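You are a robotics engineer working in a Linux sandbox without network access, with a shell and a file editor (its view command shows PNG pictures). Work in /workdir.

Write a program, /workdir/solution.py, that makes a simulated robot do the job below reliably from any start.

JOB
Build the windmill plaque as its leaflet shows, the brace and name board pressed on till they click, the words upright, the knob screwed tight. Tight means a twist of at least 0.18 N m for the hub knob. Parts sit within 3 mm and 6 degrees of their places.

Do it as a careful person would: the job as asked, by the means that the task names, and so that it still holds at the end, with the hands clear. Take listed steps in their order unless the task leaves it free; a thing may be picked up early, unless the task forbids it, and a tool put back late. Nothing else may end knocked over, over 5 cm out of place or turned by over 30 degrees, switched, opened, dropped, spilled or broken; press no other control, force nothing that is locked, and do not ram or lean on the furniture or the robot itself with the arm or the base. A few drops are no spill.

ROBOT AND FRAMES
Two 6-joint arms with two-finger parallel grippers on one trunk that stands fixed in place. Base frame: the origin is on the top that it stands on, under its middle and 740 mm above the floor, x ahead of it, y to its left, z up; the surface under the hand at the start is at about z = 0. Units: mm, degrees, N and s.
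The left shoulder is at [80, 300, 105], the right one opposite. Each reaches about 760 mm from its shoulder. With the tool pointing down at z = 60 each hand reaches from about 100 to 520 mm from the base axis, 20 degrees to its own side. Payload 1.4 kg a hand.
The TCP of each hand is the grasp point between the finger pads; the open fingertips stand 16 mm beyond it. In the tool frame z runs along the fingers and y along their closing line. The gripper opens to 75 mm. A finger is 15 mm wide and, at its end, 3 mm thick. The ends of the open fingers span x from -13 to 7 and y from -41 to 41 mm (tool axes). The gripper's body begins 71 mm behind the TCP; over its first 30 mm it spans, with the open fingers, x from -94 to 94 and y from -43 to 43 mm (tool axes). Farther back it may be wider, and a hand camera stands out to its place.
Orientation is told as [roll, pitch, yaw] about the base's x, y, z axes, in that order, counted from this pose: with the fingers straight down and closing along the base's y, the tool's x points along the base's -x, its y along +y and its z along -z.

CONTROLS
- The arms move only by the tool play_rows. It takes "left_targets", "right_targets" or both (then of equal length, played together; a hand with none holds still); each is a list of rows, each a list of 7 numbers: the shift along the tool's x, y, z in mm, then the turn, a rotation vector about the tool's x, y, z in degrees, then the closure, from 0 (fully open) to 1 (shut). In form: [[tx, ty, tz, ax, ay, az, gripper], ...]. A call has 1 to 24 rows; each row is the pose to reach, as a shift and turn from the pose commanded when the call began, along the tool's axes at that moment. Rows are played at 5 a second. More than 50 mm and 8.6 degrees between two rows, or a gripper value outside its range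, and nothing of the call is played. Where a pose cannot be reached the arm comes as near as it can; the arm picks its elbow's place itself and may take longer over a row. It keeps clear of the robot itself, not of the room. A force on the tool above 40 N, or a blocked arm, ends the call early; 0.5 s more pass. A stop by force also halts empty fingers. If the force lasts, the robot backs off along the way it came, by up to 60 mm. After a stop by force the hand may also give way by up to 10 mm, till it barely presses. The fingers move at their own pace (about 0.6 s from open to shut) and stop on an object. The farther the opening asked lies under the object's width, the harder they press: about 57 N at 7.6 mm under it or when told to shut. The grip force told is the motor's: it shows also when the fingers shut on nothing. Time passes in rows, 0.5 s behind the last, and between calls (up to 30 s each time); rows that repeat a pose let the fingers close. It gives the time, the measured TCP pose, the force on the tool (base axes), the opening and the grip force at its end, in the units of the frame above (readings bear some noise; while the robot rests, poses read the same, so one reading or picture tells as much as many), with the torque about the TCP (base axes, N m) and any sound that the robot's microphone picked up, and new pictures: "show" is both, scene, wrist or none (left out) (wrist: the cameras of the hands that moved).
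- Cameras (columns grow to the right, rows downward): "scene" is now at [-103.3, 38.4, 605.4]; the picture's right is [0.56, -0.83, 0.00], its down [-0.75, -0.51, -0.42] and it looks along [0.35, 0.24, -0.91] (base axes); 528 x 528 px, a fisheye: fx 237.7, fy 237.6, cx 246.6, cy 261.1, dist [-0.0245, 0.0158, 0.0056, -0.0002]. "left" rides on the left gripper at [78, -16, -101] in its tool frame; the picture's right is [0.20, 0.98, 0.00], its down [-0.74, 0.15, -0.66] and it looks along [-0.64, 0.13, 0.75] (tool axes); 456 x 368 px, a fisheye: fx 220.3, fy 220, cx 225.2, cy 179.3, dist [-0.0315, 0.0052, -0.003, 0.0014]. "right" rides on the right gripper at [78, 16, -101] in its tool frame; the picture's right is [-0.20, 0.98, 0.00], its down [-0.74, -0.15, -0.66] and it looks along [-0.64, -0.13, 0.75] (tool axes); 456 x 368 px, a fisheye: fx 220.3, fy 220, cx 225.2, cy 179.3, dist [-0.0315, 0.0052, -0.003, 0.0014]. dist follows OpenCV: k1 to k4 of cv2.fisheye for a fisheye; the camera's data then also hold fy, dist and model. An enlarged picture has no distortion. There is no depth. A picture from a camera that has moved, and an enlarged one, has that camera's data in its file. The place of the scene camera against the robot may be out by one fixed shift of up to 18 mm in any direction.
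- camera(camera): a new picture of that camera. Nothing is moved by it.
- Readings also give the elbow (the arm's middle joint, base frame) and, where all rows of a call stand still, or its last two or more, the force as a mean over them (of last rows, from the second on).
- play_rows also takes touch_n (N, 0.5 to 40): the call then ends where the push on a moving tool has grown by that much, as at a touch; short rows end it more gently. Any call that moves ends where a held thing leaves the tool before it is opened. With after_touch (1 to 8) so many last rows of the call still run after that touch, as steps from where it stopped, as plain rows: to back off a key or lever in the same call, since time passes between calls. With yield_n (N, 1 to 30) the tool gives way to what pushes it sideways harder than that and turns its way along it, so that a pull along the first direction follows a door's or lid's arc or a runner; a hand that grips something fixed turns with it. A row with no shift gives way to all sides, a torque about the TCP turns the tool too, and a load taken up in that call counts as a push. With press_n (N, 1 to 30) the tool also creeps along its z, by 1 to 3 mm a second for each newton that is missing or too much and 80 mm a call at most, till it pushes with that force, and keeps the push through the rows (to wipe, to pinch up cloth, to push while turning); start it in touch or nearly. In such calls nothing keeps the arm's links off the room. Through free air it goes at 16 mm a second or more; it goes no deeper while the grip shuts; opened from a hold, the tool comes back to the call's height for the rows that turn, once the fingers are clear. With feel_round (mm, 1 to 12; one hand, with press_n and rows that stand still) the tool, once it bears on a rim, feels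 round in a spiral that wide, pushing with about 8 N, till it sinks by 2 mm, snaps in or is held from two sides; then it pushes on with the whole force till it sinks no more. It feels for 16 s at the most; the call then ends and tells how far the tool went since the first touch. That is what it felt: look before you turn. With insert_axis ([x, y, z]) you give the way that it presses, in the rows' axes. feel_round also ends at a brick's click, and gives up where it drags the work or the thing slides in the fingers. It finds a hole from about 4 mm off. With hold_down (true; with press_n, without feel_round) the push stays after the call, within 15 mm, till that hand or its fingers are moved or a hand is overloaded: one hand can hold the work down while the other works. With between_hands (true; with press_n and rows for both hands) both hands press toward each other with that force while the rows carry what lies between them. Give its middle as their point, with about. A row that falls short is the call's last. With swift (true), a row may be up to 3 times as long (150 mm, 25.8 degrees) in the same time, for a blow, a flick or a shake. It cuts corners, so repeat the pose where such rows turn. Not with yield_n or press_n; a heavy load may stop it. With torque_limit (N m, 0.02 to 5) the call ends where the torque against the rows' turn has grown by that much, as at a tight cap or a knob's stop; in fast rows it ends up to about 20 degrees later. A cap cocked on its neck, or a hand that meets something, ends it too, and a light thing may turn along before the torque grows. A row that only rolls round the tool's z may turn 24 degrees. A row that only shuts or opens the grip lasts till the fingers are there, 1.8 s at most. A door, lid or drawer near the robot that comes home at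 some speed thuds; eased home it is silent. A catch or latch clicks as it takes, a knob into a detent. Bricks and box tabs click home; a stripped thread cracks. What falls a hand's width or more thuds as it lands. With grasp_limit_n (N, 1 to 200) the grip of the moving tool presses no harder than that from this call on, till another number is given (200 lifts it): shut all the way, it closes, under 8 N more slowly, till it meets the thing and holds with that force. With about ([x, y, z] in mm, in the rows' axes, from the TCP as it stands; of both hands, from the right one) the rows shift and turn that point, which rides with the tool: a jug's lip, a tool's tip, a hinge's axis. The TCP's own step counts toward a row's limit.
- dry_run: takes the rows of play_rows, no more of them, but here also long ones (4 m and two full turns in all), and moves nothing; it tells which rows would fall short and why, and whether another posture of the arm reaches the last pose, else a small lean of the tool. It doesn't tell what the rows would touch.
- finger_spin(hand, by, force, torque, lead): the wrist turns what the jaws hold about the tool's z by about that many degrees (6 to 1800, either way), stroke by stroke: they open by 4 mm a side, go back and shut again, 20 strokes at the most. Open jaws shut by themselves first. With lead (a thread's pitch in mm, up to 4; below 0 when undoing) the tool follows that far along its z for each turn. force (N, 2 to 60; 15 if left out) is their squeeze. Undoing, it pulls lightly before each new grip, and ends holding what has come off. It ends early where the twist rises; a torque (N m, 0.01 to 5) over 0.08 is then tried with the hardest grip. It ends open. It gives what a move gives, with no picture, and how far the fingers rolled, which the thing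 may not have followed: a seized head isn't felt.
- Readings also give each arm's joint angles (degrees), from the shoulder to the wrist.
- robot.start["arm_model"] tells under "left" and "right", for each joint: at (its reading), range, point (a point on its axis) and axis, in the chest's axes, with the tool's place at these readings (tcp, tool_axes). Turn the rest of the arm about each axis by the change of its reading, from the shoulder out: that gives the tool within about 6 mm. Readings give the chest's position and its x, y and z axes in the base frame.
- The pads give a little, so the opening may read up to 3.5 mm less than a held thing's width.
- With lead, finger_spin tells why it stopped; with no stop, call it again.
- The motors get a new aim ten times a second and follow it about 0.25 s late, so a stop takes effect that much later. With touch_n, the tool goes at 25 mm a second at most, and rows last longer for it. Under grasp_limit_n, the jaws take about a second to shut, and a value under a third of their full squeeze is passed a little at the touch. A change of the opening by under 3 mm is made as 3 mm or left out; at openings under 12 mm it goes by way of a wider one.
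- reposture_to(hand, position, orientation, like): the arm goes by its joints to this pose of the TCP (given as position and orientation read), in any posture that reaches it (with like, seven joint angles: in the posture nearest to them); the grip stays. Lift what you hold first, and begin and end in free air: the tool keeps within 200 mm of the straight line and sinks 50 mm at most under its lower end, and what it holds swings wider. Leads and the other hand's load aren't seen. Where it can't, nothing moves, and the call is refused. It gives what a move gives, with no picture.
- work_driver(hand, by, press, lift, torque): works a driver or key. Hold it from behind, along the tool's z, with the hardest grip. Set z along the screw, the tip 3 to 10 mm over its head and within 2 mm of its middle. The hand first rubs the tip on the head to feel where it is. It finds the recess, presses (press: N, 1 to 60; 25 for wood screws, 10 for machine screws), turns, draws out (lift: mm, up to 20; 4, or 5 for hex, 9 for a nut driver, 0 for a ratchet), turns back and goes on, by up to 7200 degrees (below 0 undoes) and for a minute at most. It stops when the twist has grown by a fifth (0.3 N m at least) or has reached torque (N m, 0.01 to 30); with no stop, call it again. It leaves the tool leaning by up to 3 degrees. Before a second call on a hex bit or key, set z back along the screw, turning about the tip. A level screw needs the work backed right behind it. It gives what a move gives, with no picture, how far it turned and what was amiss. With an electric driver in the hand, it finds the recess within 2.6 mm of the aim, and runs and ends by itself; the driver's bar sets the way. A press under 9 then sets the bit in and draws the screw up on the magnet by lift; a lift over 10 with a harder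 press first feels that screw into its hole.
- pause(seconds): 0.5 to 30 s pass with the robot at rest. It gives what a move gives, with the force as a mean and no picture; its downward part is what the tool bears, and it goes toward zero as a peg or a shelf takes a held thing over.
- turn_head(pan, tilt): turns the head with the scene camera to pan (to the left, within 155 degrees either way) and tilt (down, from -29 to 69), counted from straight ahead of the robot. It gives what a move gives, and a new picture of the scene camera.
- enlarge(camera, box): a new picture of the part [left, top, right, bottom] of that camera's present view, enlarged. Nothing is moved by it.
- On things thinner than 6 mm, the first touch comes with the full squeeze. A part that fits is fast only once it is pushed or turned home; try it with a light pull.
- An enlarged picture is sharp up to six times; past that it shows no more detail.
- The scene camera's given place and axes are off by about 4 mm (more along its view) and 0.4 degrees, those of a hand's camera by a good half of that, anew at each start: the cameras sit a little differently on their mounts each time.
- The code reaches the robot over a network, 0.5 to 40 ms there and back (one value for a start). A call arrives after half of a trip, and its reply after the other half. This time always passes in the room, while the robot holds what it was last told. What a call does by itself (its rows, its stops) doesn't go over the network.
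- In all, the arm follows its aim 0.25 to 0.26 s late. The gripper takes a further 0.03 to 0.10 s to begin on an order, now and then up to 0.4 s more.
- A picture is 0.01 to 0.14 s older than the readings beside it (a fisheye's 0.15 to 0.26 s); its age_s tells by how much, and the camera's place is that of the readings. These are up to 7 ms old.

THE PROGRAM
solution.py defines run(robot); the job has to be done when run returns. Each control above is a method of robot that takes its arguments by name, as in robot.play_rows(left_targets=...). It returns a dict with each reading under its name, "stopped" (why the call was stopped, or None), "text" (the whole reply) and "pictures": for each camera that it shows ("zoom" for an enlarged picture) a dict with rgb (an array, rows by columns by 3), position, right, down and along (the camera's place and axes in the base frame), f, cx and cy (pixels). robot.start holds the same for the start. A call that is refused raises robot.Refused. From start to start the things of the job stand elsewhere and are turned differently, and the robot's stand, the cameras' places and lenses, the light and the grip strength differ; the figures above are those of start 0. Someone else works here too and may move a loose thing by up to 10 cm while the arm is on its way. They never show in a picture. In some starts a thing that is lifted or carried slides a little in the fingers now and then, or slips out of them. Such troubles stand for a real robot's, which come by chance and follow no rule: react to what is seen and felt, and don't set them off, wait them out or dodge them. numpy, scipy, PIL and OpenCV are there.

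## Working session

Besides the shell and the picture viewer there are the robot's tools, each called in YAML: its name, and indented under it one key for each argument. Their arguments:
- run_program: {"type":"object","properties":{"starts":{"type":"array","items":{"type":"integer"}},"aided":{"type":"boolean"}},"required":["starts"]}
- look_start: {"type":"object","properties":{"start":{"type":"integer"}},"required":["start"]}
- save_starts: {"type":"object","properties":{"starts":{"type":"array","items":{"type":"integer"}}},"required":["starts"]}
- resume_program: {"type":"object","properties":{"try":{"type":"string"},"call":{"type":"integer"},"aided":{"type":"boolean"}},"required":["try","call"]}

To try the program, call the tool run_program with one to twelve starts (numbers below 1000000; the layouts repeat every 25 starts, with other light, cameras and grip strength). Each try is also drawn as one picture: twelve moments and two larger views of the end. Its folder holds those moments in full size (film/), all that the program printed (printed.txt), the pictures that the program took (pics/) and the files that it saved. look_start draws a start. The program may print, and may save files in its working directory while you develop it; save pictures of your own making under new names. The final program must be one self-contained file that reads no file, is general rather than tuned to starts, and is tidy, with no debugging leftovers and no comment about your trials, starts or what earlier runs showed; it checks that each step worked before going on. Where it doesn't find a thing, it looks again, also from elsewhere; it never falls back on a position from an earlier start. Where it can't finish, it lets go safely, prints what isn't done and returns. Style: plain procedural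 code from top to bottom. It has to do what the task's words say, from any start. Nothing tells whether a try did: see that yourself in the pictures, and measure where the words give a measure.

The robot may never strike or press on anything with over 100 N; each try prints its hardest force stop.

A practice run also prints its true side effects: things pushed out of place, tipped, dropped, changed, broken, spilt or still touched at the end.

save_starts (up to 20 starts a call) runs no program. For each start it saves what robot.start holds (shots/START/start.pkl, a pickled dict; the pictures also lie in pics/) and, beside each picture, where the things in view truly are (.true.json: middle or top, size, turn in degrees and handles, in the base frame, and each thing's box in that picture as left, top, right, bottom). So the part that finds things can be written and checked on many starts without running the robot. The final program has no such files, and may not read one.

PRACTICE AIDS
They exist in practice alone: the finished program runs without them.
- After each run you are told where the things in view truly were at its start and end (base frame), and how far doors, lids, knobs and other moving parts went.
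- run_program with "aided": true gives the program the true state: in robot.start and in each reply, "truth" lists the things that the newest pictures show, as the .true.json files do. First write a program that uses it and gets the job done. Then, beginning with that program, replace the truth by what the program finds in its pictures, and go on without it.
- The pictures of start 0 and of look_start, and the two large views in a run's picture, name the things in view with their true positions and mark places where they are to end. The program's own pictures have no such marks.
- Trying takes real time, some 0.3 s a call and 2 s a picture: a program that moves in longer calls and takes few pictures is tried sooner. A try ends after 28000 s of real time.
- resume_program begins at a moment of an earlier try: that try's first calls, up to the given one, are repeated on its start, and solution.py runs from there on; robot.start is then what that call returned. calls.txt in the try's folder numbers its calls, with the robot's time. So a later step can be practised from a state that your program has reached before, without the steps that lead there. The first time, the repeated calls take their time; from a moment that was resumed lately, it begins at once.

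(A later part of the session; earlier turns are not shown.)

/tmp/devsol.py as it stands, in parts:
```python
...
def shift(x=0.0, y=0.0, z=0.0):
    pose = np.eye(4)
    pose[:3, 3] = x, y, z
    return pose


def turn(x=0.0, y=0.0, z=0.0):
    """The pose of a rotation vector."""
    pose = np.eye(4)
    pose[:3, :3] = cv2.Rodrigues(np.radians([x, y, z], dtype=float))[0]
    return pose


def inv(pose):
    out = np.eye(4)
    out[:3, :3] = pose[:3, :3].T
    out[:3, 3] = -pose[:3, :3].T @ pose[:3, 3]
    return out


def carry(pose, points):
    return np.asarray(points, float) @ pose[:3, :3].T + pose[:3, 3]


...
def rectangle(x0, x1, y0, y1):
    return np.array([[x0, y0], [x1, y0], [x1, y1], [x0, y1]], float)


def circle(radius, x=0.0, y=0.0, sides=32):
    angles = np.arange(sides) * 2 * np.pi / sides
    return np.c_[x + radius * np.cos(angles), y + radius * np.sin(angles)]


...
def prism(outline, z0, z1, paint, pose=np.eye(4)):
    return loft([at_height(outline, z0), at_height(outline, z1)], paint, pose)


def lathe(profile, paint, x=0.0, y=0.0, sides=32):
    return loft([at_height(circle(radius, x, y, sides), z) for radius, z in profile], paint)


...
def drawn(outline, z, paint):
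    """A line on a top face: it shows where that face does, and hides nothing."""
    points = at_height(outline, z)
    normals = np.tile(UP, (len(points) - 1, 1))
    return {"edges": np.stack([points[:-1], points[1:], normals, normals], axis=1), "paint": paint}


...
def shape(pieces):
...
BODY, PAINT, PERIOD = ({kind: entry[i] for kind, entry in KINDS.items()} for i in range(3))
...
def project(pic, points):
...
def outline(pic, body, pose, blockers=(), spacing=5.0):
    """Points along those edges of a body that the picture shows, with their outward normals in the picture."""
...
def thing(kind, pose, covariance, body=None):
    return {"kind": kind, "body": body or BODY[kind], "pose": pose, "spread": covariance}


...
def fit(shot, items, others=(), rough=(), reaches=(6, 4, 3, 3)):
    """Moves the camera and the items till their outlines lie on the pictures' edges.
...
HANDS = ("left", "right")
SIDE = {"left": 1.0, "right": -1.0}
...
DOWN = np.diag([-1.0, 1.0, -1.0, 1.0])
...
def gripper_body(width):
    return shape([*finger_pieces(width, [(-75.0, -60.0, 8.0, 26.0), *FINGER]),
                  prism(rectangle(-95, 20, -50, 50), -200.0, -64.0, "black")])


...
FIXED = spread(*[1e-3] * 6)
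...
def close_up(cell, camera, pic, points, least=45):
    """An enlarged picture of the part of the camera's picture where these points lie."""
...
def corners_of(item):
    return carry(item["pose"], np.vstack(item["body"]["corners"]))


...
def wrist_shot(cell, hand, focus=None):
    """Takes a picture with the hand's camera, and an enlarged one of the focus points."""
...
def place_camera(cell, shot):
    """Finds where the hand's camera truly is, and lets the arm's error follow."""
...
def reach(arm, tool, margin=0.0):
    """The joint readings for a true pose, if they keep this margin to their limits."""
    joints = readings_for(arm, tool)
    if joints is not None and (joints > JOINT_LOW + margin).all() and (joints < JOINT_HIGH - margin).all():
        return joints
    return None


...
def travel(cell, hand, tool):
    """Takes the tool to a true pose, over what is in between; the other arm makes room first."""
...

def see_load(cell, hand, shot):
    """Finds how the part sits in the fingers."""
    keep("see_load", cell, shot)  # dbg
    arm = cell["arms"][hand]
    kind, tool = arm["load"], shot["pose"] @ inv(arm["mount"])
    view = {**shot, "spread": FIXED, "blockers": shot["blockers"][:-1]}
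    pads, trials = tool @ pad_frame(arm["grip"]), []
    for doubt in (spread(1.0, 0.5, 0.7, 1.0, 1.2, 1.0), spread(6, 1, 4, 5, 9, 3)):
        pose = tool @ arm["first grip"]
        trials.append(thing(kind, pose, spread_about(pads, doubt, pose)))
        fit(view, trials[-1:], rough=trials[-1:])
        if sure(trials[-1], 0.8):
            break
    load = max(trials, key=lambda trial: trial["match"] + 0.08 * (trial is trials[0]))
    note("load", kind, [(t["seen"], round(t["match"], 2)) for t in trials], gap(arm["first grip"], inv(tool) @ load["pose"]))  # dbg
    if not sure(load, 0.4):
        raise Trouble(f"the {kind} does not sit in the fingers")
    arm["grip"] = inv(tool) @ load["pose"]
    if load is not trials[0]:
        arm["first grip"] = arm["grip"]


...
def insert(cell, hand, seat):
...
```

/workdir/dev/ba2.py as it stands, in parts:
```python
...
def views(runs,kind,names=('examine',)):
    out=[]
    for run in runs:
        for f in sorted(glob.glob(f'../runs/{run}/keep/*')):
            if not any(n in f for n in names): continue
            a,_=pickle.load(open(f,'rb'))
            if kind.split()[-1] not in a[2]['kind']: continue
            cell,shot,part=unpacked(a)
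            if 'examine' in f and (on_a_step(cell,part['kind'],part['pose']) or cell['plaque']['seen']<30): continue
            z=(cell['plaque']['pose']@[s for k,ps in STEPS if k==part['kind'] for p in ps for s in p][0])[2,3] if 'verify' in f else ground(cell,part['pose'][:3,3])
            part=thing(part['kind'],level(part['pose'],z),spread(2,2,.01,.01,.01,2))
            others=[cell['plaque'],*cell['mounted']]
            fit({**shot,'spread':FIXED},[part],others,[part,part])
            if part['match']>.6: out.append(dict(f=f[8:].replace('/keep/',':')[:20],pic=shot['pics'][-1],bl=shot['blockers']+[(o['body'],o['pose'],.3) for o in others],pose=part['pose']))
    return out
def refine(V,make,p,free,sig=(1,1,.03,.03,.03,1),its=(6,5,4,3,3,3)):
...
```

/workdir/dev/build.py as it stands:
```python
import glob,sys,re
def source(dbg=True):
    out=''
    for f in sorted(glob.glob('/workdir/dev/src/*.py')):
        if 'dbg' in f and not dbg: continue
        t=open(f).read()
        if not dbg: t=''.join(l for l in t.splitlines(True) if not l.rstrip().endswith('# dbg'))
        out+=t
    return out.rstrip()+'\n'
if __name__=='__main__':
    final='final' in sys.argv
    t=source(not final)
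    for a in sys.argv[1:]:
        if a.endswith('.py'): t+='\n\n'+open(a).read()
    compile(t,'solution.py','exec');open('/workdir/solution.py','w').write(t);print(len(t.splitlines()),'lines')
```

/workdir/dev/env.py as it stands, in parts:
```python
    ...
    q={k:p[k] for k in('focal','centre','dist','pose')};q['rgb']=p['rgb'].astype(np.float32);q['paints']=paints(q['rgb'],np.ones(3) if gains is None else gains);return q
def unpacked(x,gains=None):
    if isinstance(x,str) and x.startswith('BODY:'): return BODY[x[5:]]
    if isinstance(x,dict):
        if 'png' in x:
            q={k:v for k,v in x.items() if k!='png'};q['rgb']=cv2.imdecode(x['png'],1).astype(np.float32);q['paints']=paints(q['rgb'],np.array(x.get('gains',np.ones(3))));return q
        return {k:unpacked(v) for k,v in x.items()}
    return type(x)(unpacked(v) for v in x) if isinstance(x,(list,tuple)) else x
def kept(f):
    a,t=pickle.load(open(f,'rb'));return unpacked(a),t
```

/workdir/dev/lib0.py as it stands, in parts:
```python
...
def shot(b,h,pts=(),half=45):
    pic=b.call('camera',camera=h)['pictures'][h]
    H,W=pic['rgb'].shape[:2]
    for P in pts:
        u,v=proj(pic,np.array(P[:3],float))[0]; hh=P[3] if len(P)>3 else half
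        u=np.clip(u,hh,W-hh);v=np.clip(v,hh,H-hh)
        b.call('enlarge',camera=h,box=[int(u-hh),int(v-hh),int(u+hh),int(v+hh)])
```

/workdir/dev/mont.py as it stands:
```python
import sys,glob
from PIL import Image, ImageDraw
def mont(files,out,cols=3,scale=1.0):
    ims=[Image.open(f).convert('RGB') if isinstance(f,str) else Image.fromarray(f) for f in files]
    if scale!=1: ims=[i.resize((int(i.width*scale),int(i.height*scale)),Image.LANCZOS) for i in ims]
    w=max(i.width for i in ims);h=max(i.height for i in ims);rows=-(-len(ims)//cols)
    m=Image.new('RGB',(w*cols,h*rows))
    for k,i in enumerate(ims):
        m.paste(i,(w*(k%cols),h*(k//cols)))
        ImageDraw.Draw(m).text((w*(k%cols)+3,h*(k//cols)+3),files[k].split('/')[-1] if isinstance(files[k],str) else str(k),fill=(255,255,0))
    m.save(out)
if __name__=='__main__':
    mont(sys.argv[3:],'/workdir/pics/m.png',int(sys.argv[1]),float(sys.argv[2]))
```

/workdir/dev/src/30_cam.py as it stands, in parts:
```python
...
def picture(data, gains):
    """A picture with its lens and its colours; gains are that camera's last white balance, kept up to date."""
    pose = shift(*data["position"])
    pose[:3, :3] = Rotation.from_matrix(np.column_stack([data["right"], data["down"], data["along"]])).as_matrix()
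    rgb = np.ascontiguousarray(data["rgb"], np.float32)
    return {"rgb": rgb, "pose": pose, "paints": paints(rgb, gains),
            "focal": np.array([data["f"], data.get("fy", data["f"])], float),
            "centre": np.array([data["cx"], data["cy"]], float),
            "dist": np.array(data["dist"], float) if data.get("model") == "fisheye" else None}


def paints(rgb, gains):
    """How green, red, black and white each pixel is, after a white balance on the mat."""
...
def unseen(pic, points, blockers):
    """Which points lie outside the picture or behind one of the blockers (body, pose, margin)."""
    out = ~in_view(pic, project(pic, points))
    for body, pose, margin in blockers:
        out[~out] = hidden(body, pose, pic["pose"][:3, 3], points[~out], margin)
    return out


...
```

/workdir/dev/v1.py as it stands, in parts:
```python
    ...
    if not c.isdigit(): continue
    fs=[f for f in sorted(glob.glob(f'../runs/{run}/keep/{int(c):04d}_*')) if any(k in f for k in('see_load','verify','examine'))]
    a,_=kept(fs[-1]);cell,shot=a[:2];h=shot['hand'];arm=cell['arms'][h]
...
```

View /workdir/pics/m.png

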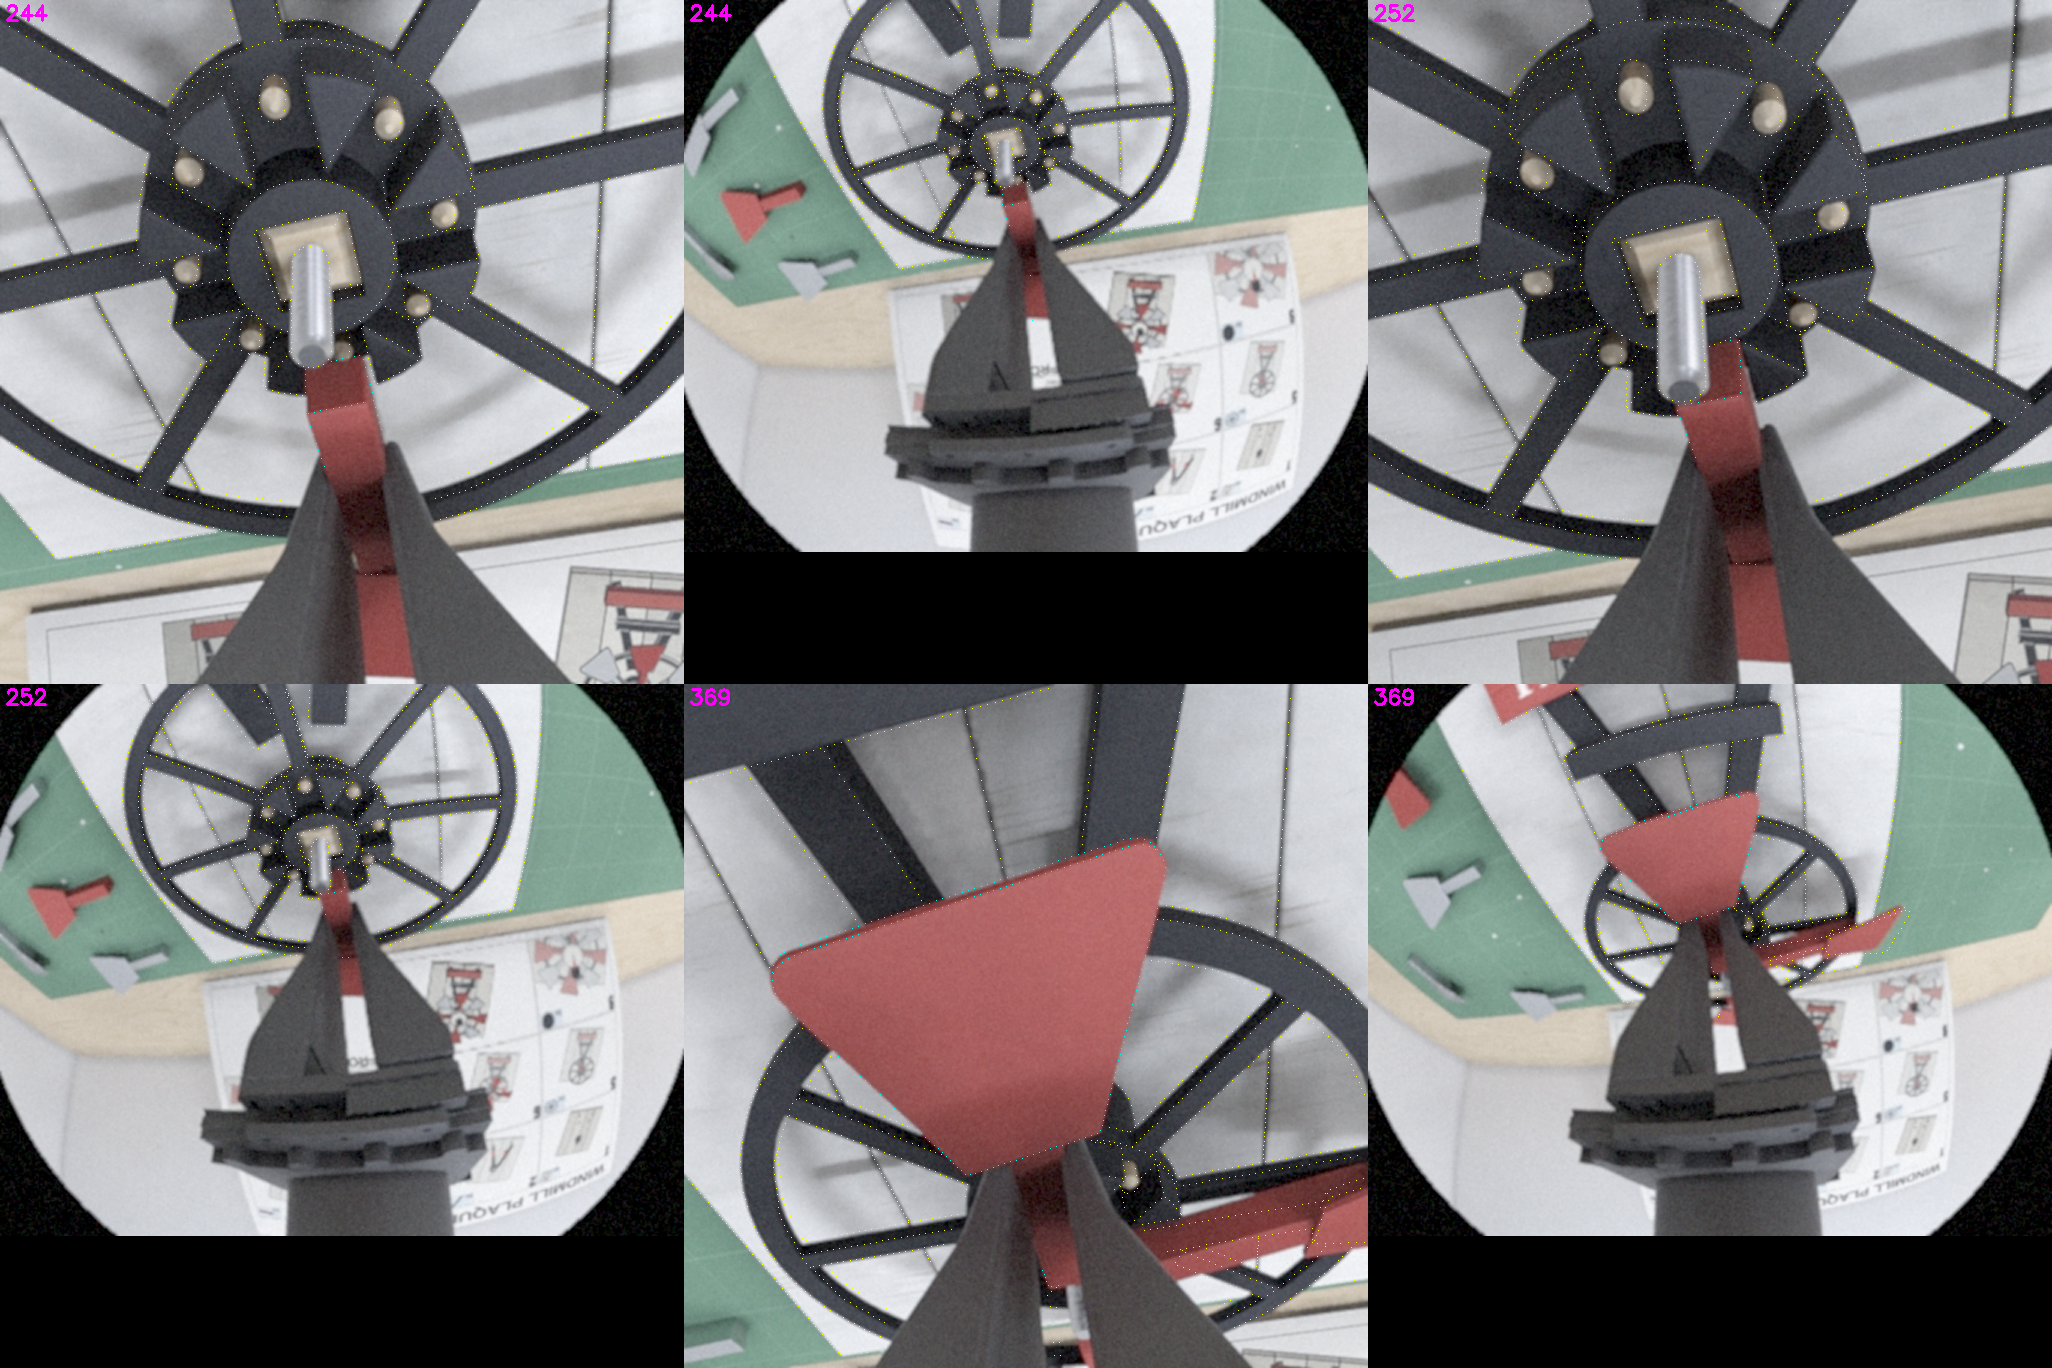

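```bash
. /workdir/dev/rc; cat > crop.py <<'E'
from env import *
# crop.py RUN calls... : tight raw crops around the kept part
run=sys.argv[1];ims=[]
for c in sys.argv[2:]:
    if not c.isdigit(): continue
    fs=[f for f in sorted(glob.glob(f'../runs/{run}/keep/{int(c):04d}_*')) if any(k in f for k in('see_load','verify','examine'))]
    a,_=kept(fs[-1]);cell,shot=a[:2];arm=cell['arms'][shot['hand']]
    part=a[2] if len(a)>2 else thing(arm['load'],shot['pose']@inv(arm['mount'])@arm['grip'],FIXED)
    pic=shot['pics'][-1];px=project(pic,corners_of(part));m=(px.min(0)+px.max(0))/2;h=np.ptp(px,axis=0).max()/2*1.25
    s=200/h;im=cv2.warpAffine(pic['rgb'],np.array([[s,0,200-s*m[0]],[0,s,200-s*m[1]]]),(400,400),flags=cv2.INTER_CUBIC)
    im=np.clip(255*(np.clip(im,0,255)/255)**.5,0,255).astype(np.uint8)
    if '-o' in sys.argv:
        for u,v in (outline(pic,part['body'],part['pose'],(),3)['pixels']-m)*s+200: cv2.circle(im,(int(u),int(v)),1,(255,255,0),-1)
    cv2.putText(im,c,(5,20),0,.7,(255,0,255),2);ims.append(im)
n=min(4,len(ims));ims+=[ims[0]*0]*(-len(ims)%n)
cv2.imwrite('/workdir/pics/m.png',np.vstack([np.hstack(ims[i:i+n]) for i in range(0,len(ims),n)])[...,::-1])
E
python3 crop.py 012_start1 623 627 649 653 566 570 578 620
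```

```text
(no output)
```

View /workdir/pics/m.png

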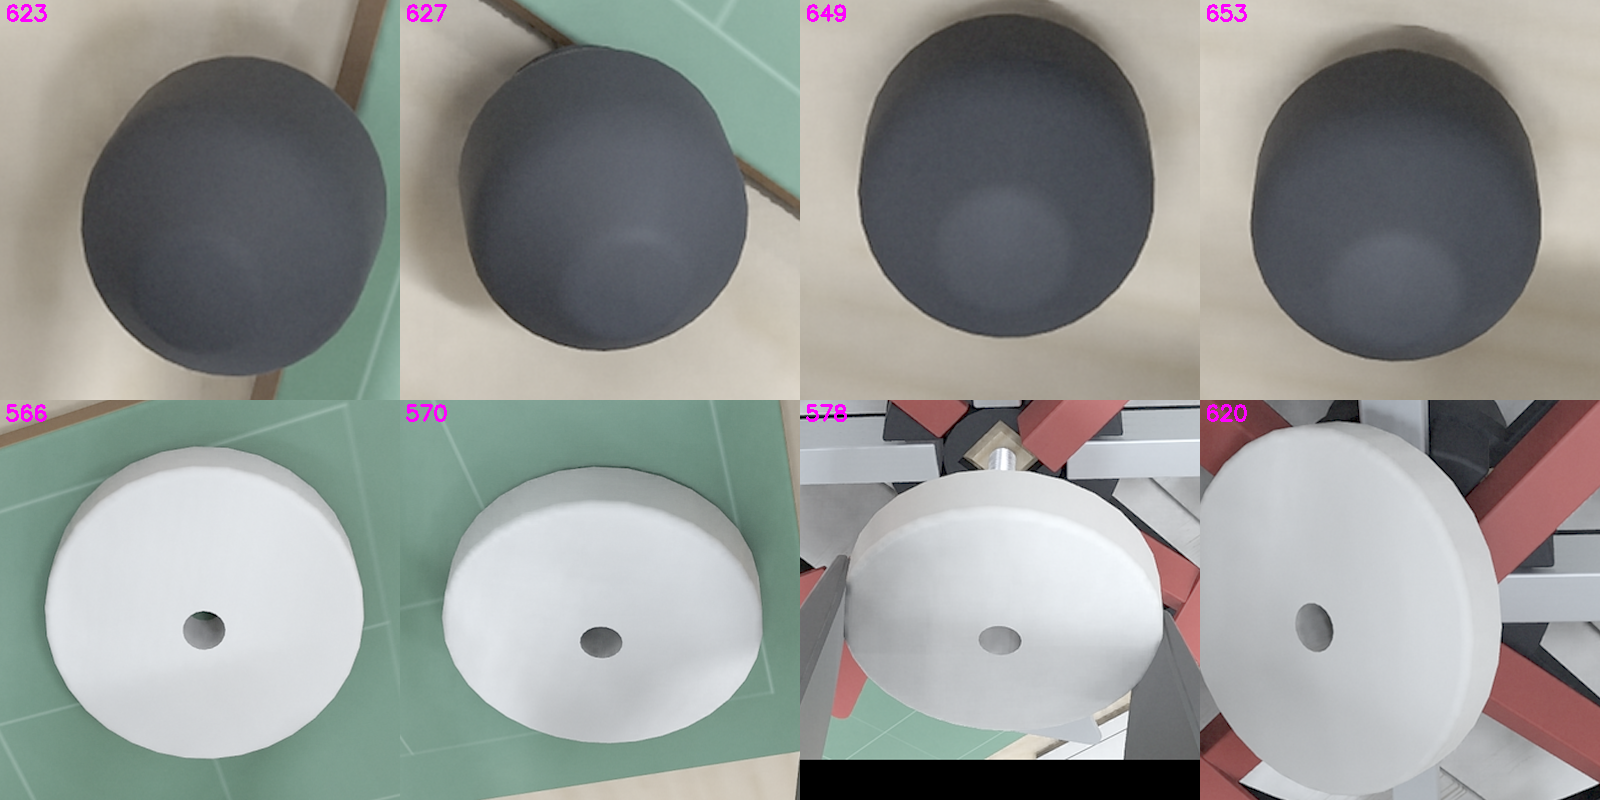

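```bash
. /workdir/dev/rc; ls ../runs/012_start1/pics | sed -n '7,30p' | tr '\n' ' '; sed -n '1,8p;650,655p' ../runs/012_start1/calls.txt
cat > src/05_dbg.py <<'E'
import pickle, copy, os, time, gzip, glob
DBG = {"n": 0, "calls": 0, "file": None, "on": os.path.basename(os.getcwd()) != "dev", "t": 0, "truth": {}, "last": None}
np.set_printoptions(suppress=True, precision=2, linewidth=200)


def note(*a):
    text = " ".join("%.2f" % x if isinstance(x, float) else str(x) for x in a)
    if DBG["on"]:
        DBG["file"] = DBG["file"] or open("log.txt", "w")
        print("[%d]" % DBG["calls"], text, file=DBG["file"], flush=True)
    elif DBG.get("say"):
        print(text)


def packed(x):
    if isinstance(x, dict):
        if "paints" in x:
            return {k: v for k, v in x.items() if k not in ("paints", "rgb")}
        if "planes" in x:
            for k, v in BODY.items():
                if v is x: return "BODY:" + k
        return {k: packed(v) for k, v in x.items() if k not in ("robot", "pictures", "truth")}
    return type(x)(packed(v) for v in x) if isinstance(x, (list, tuple)) else x


def unpacked(x, folder=None):
    if isinstance(x, str) and x.startswith("BODY:"): return BODY[x[5:]]
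    if isinstance(x, dict):
        if "png" in x or "src" in x:
            q = {k: v for k, v in x.items() if k != "png"}
            q["rgb"] = (cv2.imdecode(x["png"], 1) if "png" in x else cv2.imread(folder + "/pics/" + x["src"])[..., ::-1]).astype(np.float32)
            q["paints"] = paints(q["rgb"], np.array(x.get("gains", np.ones(3))))
            return q
        return {k: unpacked(v, folder) for k, v in x.items()}
    return type(x)(unpacked(v, folder) for v in x) if isinstance(x, (list, tuple)) else x


def raw_kept(f):
    data = open(f, "rb").read()
    return pickle.loads(gzip.decompress(data) if data[:2] == b"\x1f\x8b" else data)


def kept(f):
    a, t = raw_kept(f)
    return unpacked(a, os.path.dirname(os.path.dirname(f))), t


def keep(name, *args):
    if DBG["on"]:
        os.makedirs("keep", exist_ok=True)
        DBG["n"] += 1
        open("keep/%04d_%04d_%s.pkl" % (DBG["calls"], DBG["n"], name), "wb").write(gzip.compress(pickle.dumps((packed(args), DBG["truth"])), 1))


def thaw(robot, run, call, name):
    a, _ = kept(sorted(glob.glob("/workdir/runs/%s/keep/%04d_*_%s.pkl" % (run, call, name)))[0])
    a[0]["robot"] = robot
    DBG["calls"] = call
    return a


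def record(control, arguments, reply):
    DBG["calls"] += 1
    if reply.get("pictures"): DBG["last"] = "%03d_%s.png" % (DBG["calls"], list(reply["pictures"])[0])
    if "truth" in reply and reply.get("pictures"): DBG["truth"] = reply["truth"]
    if DBG["on"]:
        with open("replies.pkl", "ab") as f:
            pickle.dump((DBG["calls"], control, arguments, {k: v for k, v in reply.items() if k != "pictures"}), f)


E
python3 - <<'E'
import re
s=open('env.py').read()
s=s[:s.index('def unpacked')]
open('env.py','w').write(s)
s=open('src/30_cam.py').read()
s=s.replace('''"paints": paints(rgb, gains),
''','''"paints": paints(rgb, gains),
            "src": DBG["last"], "gains": gains.copy(),  # dbg
''')
open('src/30_cam.py','w').write(s)
E
mkdir -p x; cat > x/knobview.py <<'E'
def run(robot):
    cell, shot, part = thaw(robot, "012_start1", 653, "examine")
    hand = shot["hand"]
    fit({**shot, "spread": FIXED}, [part], [cell["plaque"]], [part])
    p = part["pose"][:3, 3]
    note("knob", p, hand)
    n = 0
    for h in HANDS:
        arm = cell["arms"][h]
        for x, y, z, yaw in [(330, 200, 70, 30), (240, 200, 60, 60), (380, 230, 60, 10), (230, 170, 60, 80), (300, 330, 60, 40)]:
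            tool = shift(x, y * SIDE[h], z) @ turn(z=yaw * SIDE[h] + 0) @ DOWN
            best = None
            for yaw in range(-180, 180, 10):
                tool = shift(x, y * SIDE[h], z) @ turn(z=yaw) @ DOWN
                if reach(arm, tool, 3) is None: continue
                cam = tool @ arm["mount"]
                pic = {**shot["pics"][0], "pose": cam}
                pts = corners_of(part)
                if unseen(pic, pts, [(gripper_body(75), tool, 5), (cell["plaque"]["body"], cell["plaque"]["pose"], 0)]).any(): continue
                d = np.linalg.norm(project(pic, p) - pic["centre"])
                if best is None or d < best[0]: best = d, tool
            if best is None: continue
            try:
                travel(cell, h, best[1])
                s = wrist_shot(cell, h)
                place_camera(cell, s)
                s["pics"].append(close_up(cell, h, s["pics"][0], corners_of(part), 38))
                keep("examine", cell, s, part)
                note("view", h, best[0], s["pose"][:3, 3])
            except Trouble as t:
                note("T", t)
E
python3 build.py x/knobview.py
```

```text
003_scene.json 003_scene.png 004_scene.json 004_scene.png 005_zoom.json 005_zoom.png 006_zoom.json 006_zoom.png 007_zoom.json 007_zoom.png 010_left.json 010_left.png 011_zoom.json 011_zoom.png 012_left.json 012_left.png 016_right.json 016_right.png 017_zoom.json 017_zoom.png 018_right.json 018_right.png 022_left.json 022_left.png 1 2.2 s play_rows
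2 4.3 s play_rows
3 5.5 s turn_head
4 7.1 s turn_head
5 7.2 s enlarge
6 7.3 s enlarge
7 7.3 s enlarge
8 20.8 s play_rows
650 668.6 s play_rows
651 669.8 s play_rows
652 669.8 s camera
653 669.8 s enlarge
654 674.6 s play_rows
655 677.9 s play_rows
1911 lines
```

resume_program:
  try: "012_start1"
  call: 653

```text
start 1: the program ran to its end; ended at 700 s after 32 calls; force stops 0; side effects: none; picture: runs/013_start1/film.png
truly, at the start (base frame, mm): pallet plaque middle [340.0, -20.0, 52.0], turned -90.0 degrees; tower leg middle [430.0, 181.0, 15.0], turned -1.0 degrees; tower leg middle [430.0, 135.0, 15.0], turned 1.0 degrees; slotted wheel middle [477.0, 385.0, 17.0], turned 150.0 degrees; red windmill sail middle [201.0, -196.0, 19.0], turned 1.0 degrees; silver windmill sail middle [479.0, -220.0, 19.0], turned -85.0 degrees; red windmill sail middle [221.0, -350.0, 19.0], turned -87.0 degrees; silver windmill sail middle [307.0, -220.0, 19.0], turned -89.0 degrees; red windmill sail middle [307.0, -350.0, 19.0], turned -91.0 degrees; silver windmill sail middle [258.0, -444.0, 19.0], turned 179.0 degrees; red windmill sail middle [393.0, -220.0, 19.0], turned -95.0 degrees; silver windmill sail middle [409.0, -366.0, 19.0], turned 3.0 degrees; white hub cover middle [216.0, 358.0, 15.0], turned -103.0 degrees; tower brace middle [305.0, 175.0, 15.0], turned -86.0 degrees; red name board middle [290.0, 320.0, 15.0], turned -93.0 degrees; hub knob middle [167.0, 156.0, 20.0], turned -110.0 degrees
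truly, at the end (base frame, mm): pallet plaque middle [340.0, -20.0, 52.0], turned -90.0 degrees; tower leg middle [272.0, 12.0, 31.0], turned -15.0 degrees; tower leg middle [272.0, -50.0, 31.0], turned 16.0 degrees; slotted wheel middle [380.0, -20.0, 63.0], turned 90.0 degrees; red windmill sail middle [380.0, -79.0, 69.0], turned -91.0 degrees; silver windmill sail middle [338.0, 22.0, 69.0], turned 135.0 degrees; red windmill sail middle [441.0, -14.0, 72.0], turned 4.0 degrees; silver windmill sail middle [423.0, -62.0, 69.0], turned -45.0 degrees; red windmill sail middle [381.0, 37.0, 73.0], turned 88.0 degrees; silver windmill sail middle [338.0, -62.0, 69.0], turned -134.0 degrees; red windmill sail middle [321.0, -19.0, 69.0], turned 179.0 degrees; silver windmill sail middle [422.0, 23.0, 70.0], turned 45.0 degrees; white hub cover middle [365.0, -19.0, 93.0], turned 148.0 degrees; tower brace middle [262.0, -20.0, 43.0], turned -90.0 degrees; red name board middle [214.0, -20.0, 43.0], turned 90.0 degrees; hub knob middle [144.0, -16.0, 15.0], turned -114.0 degrees
```

```bash
. /workdir/dev/rc; ls ../runs/013_start1 ../runs/013_start1/pics ../runs/013_start1/keep| tr '\n' ' '; sed -n '8,14p' ../runs/012_start1/calls.txt;  tail -33 ../runs/013_start1/calls.txt | head -12; ./lg 013_start1 0 1000
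```

```text
../runs/013_start1: calls.txt film film.png keep log.txt pics printed.txt replies.pkl solution.py  ../runs/013_start1/keep: 0656_0001_place_camera.pkl 0657_0002_examine.pkl 0659_0003_place_camera.pkl 0660_0004_examine.pkl 0662_0005_place_camera.pkl 0663_0006_examine.pkl 0665_0007_place_camera.pkl 0666_0008_examine.pkl 0668_0009_place_camera.pkl 0669_0010_examine.pkl 0672_0011_place_camera.pkl 0673_0012_examine.pkl 0675_0013_place_camera.pkl 0676_0014_examine.pkl 0678_0015_place_camera.pkl 0679_0016_examine.pkl 0681_0017_place_camera.pkl 0682_0018_examine.pkl 0684_0019_place_camera.pkl 0685_0020_examine.pkl  ../runs/013_start1/pics: 703_zoom.json 703_zoom.png 706_left.json 706_left.png 707_zoom.json 707_zoom.png 710_left.json 710_left.png 711_zoom.json 711_zoom.png 713_left.json 713_left.png 714_zoom.json 714_zoom.png 716_left.json 716_left.png 717_zoom.json 717_zoom.png 719_left.json 719_left.png 720_zoom.json 720_zoom.png 723_right.json 723_right.png 724_zoom.json 724_zoom.png 726_right.json 726_right.png 727_zoom.json 727_zoom.png 729_right.json 729_right.png 730_zoom.json 730_zoom.png 732_right.json 732_right.png 733_zoom.json 733_zoom.png 735_right.json 735_right.png 736_zoom.json 736_zoom.png 8 20.8 s play_rows
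9 20.8 s camera
10 20.8 s enlarge
11 21.0 s camera
12 27.4 s play_rows
13 30.5 s play_rows
14 30.5 s camera
653 669.8 s enlarge
654 674.7 s play_rows
655 675.8 s play_rows
656 675.8 s camera
657 675.9 s enlarge
658 677.7 s play_rows
659 677.7 s camera
660 677.8 s enlarge
661 679.9 s play_rows
662 679.9 s camera
663 680.0 s enlarge
664 682.2 s play_rows
[653] knob [133.46 -29.4 1.22] left
[657] view left 188.39 [288.77 265.85 177.66]
[660] view left 185.55 [178.76 250.68 159.69]
[663] view left 190.58 [353.39 303.99 164.99]
[666] view left 175.87 [167.43 221.38 153.72]
[669] view left 199.75 [244.34 391.82 162.89]
[673] view right 173.99 [298.74 -276.89 173.08]
[676] view right 161.22 [184.87 -262.15 164.14]
[679] view right 196.25 [353.29 -305.32 163.4 ]
[682] view right 150.95 [177.44 -231.09 161.23]
[685] view right 198.35 [245.79 -390.94 168.18]
```

```bash
. /workdir/dev/rc; python3 - <<'E'
s=open('src/05_dbg.py').read()
s=s.replace('''            q["rgb"] = (cv2.imdecode(x["png"], 1) if "png" in x else cv2.imread(folder + "/pics/" + x["src"])[..., ::-1]).astype(np.float32)
''','''            if "src" in x: q["src"] = (x["src"][0] or folder, x["src"][1])
            q["rgb"] = (cv2.imdecode(x["png"], 1) if "png" in x else cv2.imread(sorted(glob.glob(q["src"][0] + "/pics/*.png"), key=lambda f: int(os.path.basename(f).split("_")[0]))[q["src"][1]])[..., ::-1]).astype(np.float32)
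''')
s=s.replace('''    if reply.get("pictures"): DBG["last"] = "%03d_%s.png" % (DBG["calls"], list(reply["pictures"])[0])
''','''    DBG["last"] = (None, DBG["last"][1] + len(reply.get("pictures") or ()))
''').replace('"last": None','"last": (None, 2)')
s=s.replace('''    DBG["calls"] = call
''','''    DBG["calls"], DBG["last"] = call, (None, len(robot.start.get("pictures") or ()) - 1)
''')
open('src/05_dbg.py','w').write(s)
E
cat > /tmp/fix.py <<'E'
import sys;sys.path.insert(0,'/workdir/dev')
from env import *
order=[]
fs=sorted(glob.glob('/workdir/runs/013_start1/keep/*examine*'))
for i,f in enumerate(fs):
    a,t=raw_kept(f)
    for j,p in enumerate(a[1]['pics']): p['src']=(None,1+2*i+j)
    open(f,'wb').write(gzip.compress(pickle.dumps((a,t))))
E
python3 /tmp/fix.py; sed -i 's/a,_=pickle.load(open(f,.rb.))/a,_=raw_kept(f)/; s/cell,shot,part=unpacked(a)/cell,shot,part=kept(f)[0]/' ba2.py; python3 crop.py 013_start1 657 660 663 666 673 676 682 685 -o
```

```text
(no output)
```

View /workdir/pics/m.png

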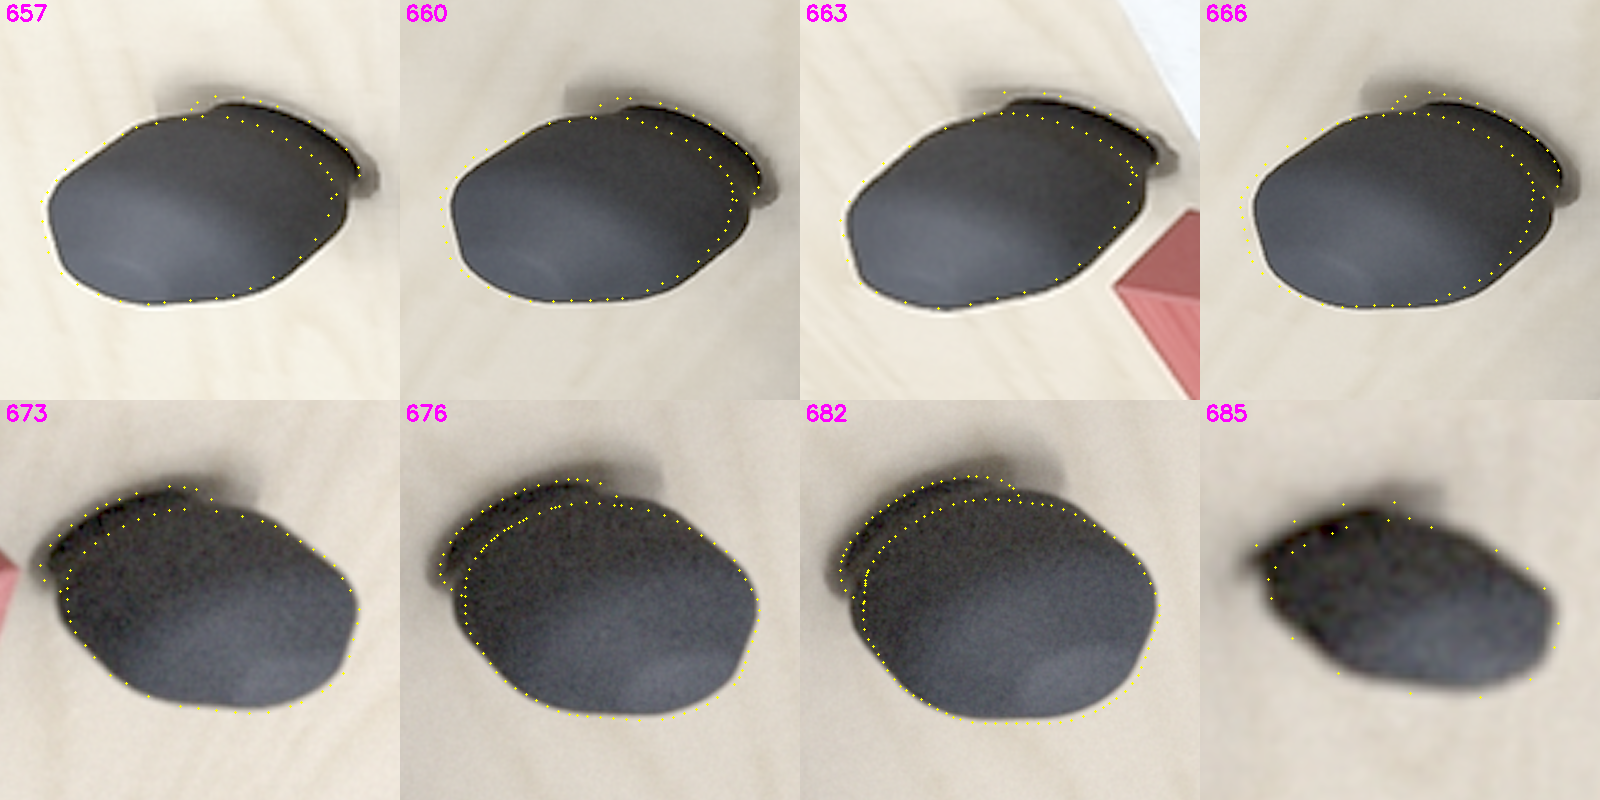

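```bash
. /workdir/dev/rc; cat > b2.py <<'E'
from ba2 import *
def make(r0,z1,r2,z2,r3,z3,r4,z4,r5,z5,r6,z6):
    return shape([lathe([(r0,0),(r0,z1)],'black'),lathe([(r2,z2),(r3,z3),(r4,z4),(r5,z5),(r6,z6)],'black')])
p=dict(r0=11,z1=2,r2=9,z2=4,r3=13,z3=9,r4=14,z4=16,r5=11.8,z5=24,r6=6,z6=30)
V=views(['013_start1'],'knob')+views(['012_start1'],'knob');print([v['f'] for v in V])
for i in range(2): p=refine(V,make,p,[k for k in p if k not in('z2',)])
ims=[]
body=make(**p)
for v in [V[i] for i in(0,1,3,6,8,-1)]:
    pic=v['pic'];px=project(pic,carry(v['pose'],np.vstack(body['corners'])));m=(px.min(0)+px.max(0))/2;h=np.ptp(px,axis=0).max()/2*1.2
    s=250/h;im=cv2.warpAffine(pic['rgb'],np.array([[s,0,250-s*m[0]],[0,s,250-s*m[1]]]),(500,500),flags=cv2.INTER_CUBIC)
    im=np.clip(255*(np.clip(im,0,255)/255)**.5,0,255).astype(np.uint8)
    for u,w in (outline(pic,body,v['pose'],(),2)['pixels']-m)*s+250: cv2.circle(im,(int(u),int(w)),1,(255,255,0),-1)
    ims.append(im)
cv2.imwrite('/workdir/pics/m.png',np.vstack([np.hstack(ims[i:i+3]) for i in range(0,len(ims),3)])[...,::-1])
def make(r,z1,rt,zt,rh):
    rim = circle(rh, sides=16)[np.r_[:16, 0]]
    return shape([lathe([(r, 0), (r, z1),(rt,zt)], "white", sides=48), drawn(rim, zt, "hole")])
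V=views(['012_start1'],'cover');print([v['f'] for v in V])
p=refine(V,make,dict(r=28,z1=9.5,rt=26.5,zt=11,rh=3.6),['r','z1','rt','zt','rh'])
for kind,L,W in(('leg',150,14),('brace',90,14),('name board',130,28)):
    V=views(['012_start1'],kind)
    p=refine(V,lambda L,W,H,a,b:shape([prism(rectangle(-L/2,L/2,-W/2,W/2),0,H,'black')]+[drawn(circle(3.6, x, sides=16)[np.r_[:16, 0]], H, "hole") for x in (a,b) if kind=='leg']),dict(L=L,W=W,H=12,a=-60.4,b=-10.67),['L','W','H','a','b'])
E
python3 b2.py
```

```text
['013_start1:0657_0002', '013_start1:0660_0004', '013_start1:0663_0006', '013_start1:0666_0008', '013_start1:0673_0012', '013_start1:0676_0014', '013_start1:0679_0016']
r0=10.04(0.10) z1=0.03(0.20) r2=11.26(0.19) r3=13.78(0.09) z3=8.22(0.29) r4=13.90(0.09) z4=18.85(0.42) r5=12.68(0.19) z5=22.22(0.29) r6=6.37(0.26) z6=28.62(0.22) match 0.902 7
r0=10.01(0.10) z1=0.00(0.09) r2=11.43(0.13) r3=13.83(0.09) z3=8.54(0.31) r4=13.86(0.08) z4=19.12(0.42) r5=12.59(0.23) z5=22.33(0.30) r6=6.35(0.26) z6=28.63(0.19) match 0.913 7Traceback (most recent call last):
  File "/workdir/dev/b2.py", line 9, in <module>
    for v in [V[i] for i in(0,1,3,6,8,-1)]:
              ~^^^
IndexError: list index out of range
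```

View /workdir/pics/m.png

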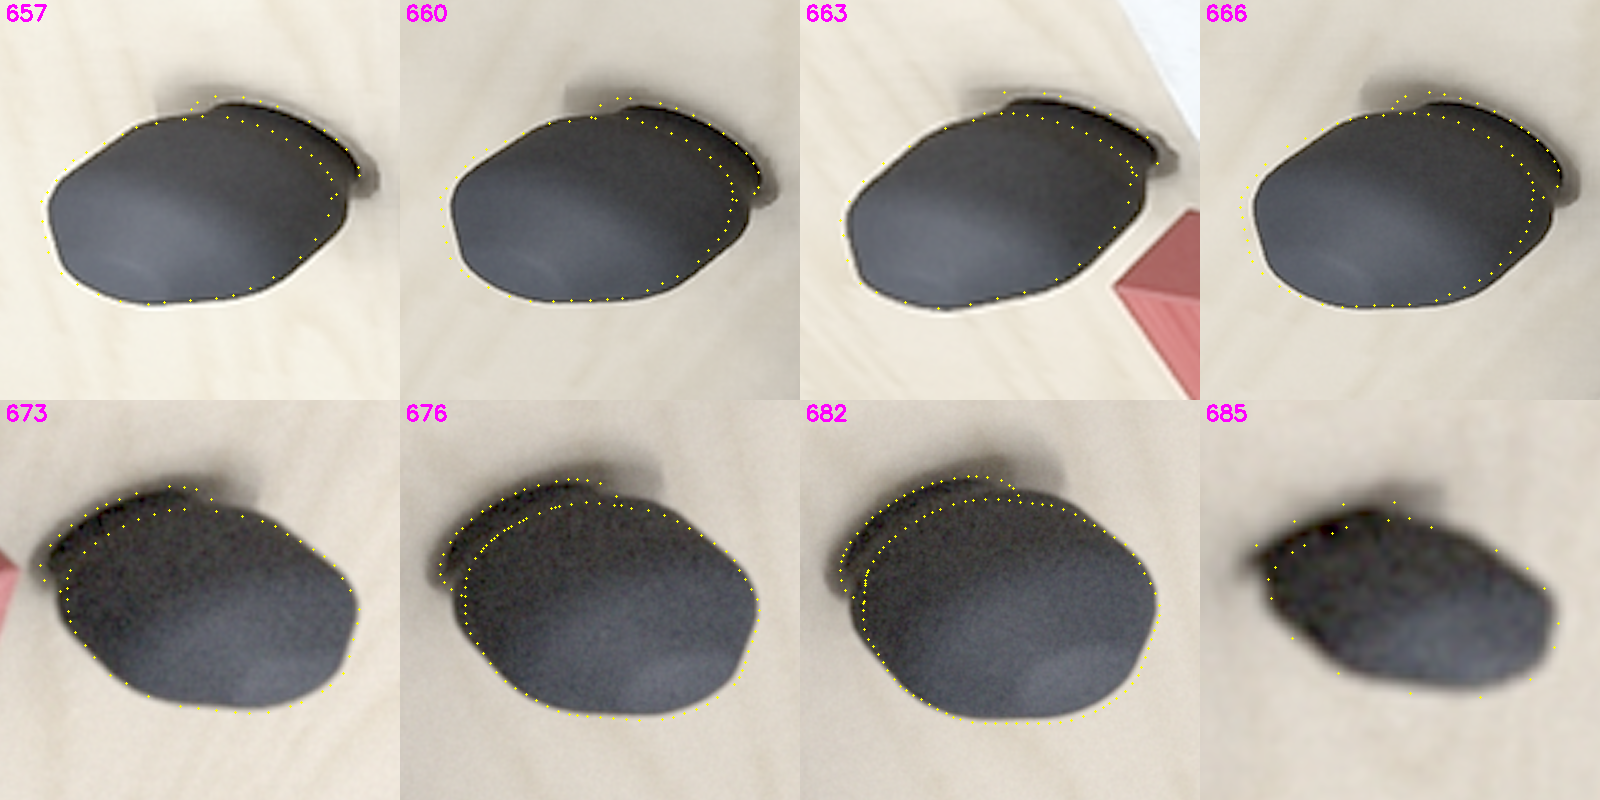

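```bash
. /workdir/dev/rc; sed -i "s/(on_a_step(cell,part\['kind'\],part\['pose'\]) or cell\['plaque'\]\['seen'\]<30)/(on_a_step(cell,part['kind'],part['pose'],0.) or cell['plaque']['seen']<30)/; s/part\['match'\]>.6/part['match']>.45/" ba2.py
sed -i "s/^p=dict(r0=11.*/p=dict(r0=10,z1=1.5,r2=11.3,z2=5.4,r3=13.85,z3=10,r4=13.85,z4=20.4,r5=12.5,z5=23.7,r6=6.3,z6=30)/; s/not in('z2',)/not in('z6',)/; s/in(0,1,3,6,8,-1)/in(0,1,3,5,-2,-1)/" b2.py; python3 b2.py
```

```text
['013_start1:0657_0002', '013_start1:0660_0004', '013_start1:0663_0006', '013_start1:0666_0008', '013_start1:0673_0012', '013_start1:0676_0014', '013_start1:0679_0016', '013_start1:0682_0018']
r0=9.94(0.08) z1=0.03(0.07) r2=12.69(0.24) z2=6.25(0.34) r3=13.88(0.06) z3=9.00(0.31) r4=13.80(0.07) z4=19.70(0.25) r5=12.11(0.23) z5=23.01(0.27) r6=4.67(0.12) match 0.805 8
r0=9.93(0.08) z1=0.03(0.07) r2=11.44(0.20) z2=4.15(0.25) r3=13.85(0.06) z3=8.69(0.26) r4=13.82(0.07) z4=19.65(0.26) r5=12.12(0.21) z5=23.04(0.25) r6=4.60(0.12) match 0.871 8
['012_start1:0566_0233']
r=28.18(0.04) z1=9.16(0.14) rt=26.50(1.00) zt=10.30(0.13) rh=3.77(0.03) match 0.975 1
L=150.16(0.23) W=13.91(0.04) H=11.60(0.17) a=-60.27(0.10) b=-10.36(0.09) match 0.927 4
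L=89.15(0.12) W=13.88(0.03) H=12.24(0.14) a=-60.40(1.00) b=-10.67(1.00) match 0.986 3
L=130.00(1.00) W=28.00(1.00) H=12.00(1.00) a=-60.40(1.00) b=-10.67(1.00) match nan 0/workdir/dev/ba2.py:33: RuntimeWarning: Mean of empty slice.
  print(' '.join('%s=%.2f(%.2f)'%(k,p[k],sd[j]) for j,k in enumerate(free)),'match',np.array([v['m'] for v in V]).mean().round(3),len(V))
numpy/_core/_methods.py:144: RuntimeWarning: invalid value encountered in scalar divide
  ret = ret.dtype.type(ret / rcount)
```

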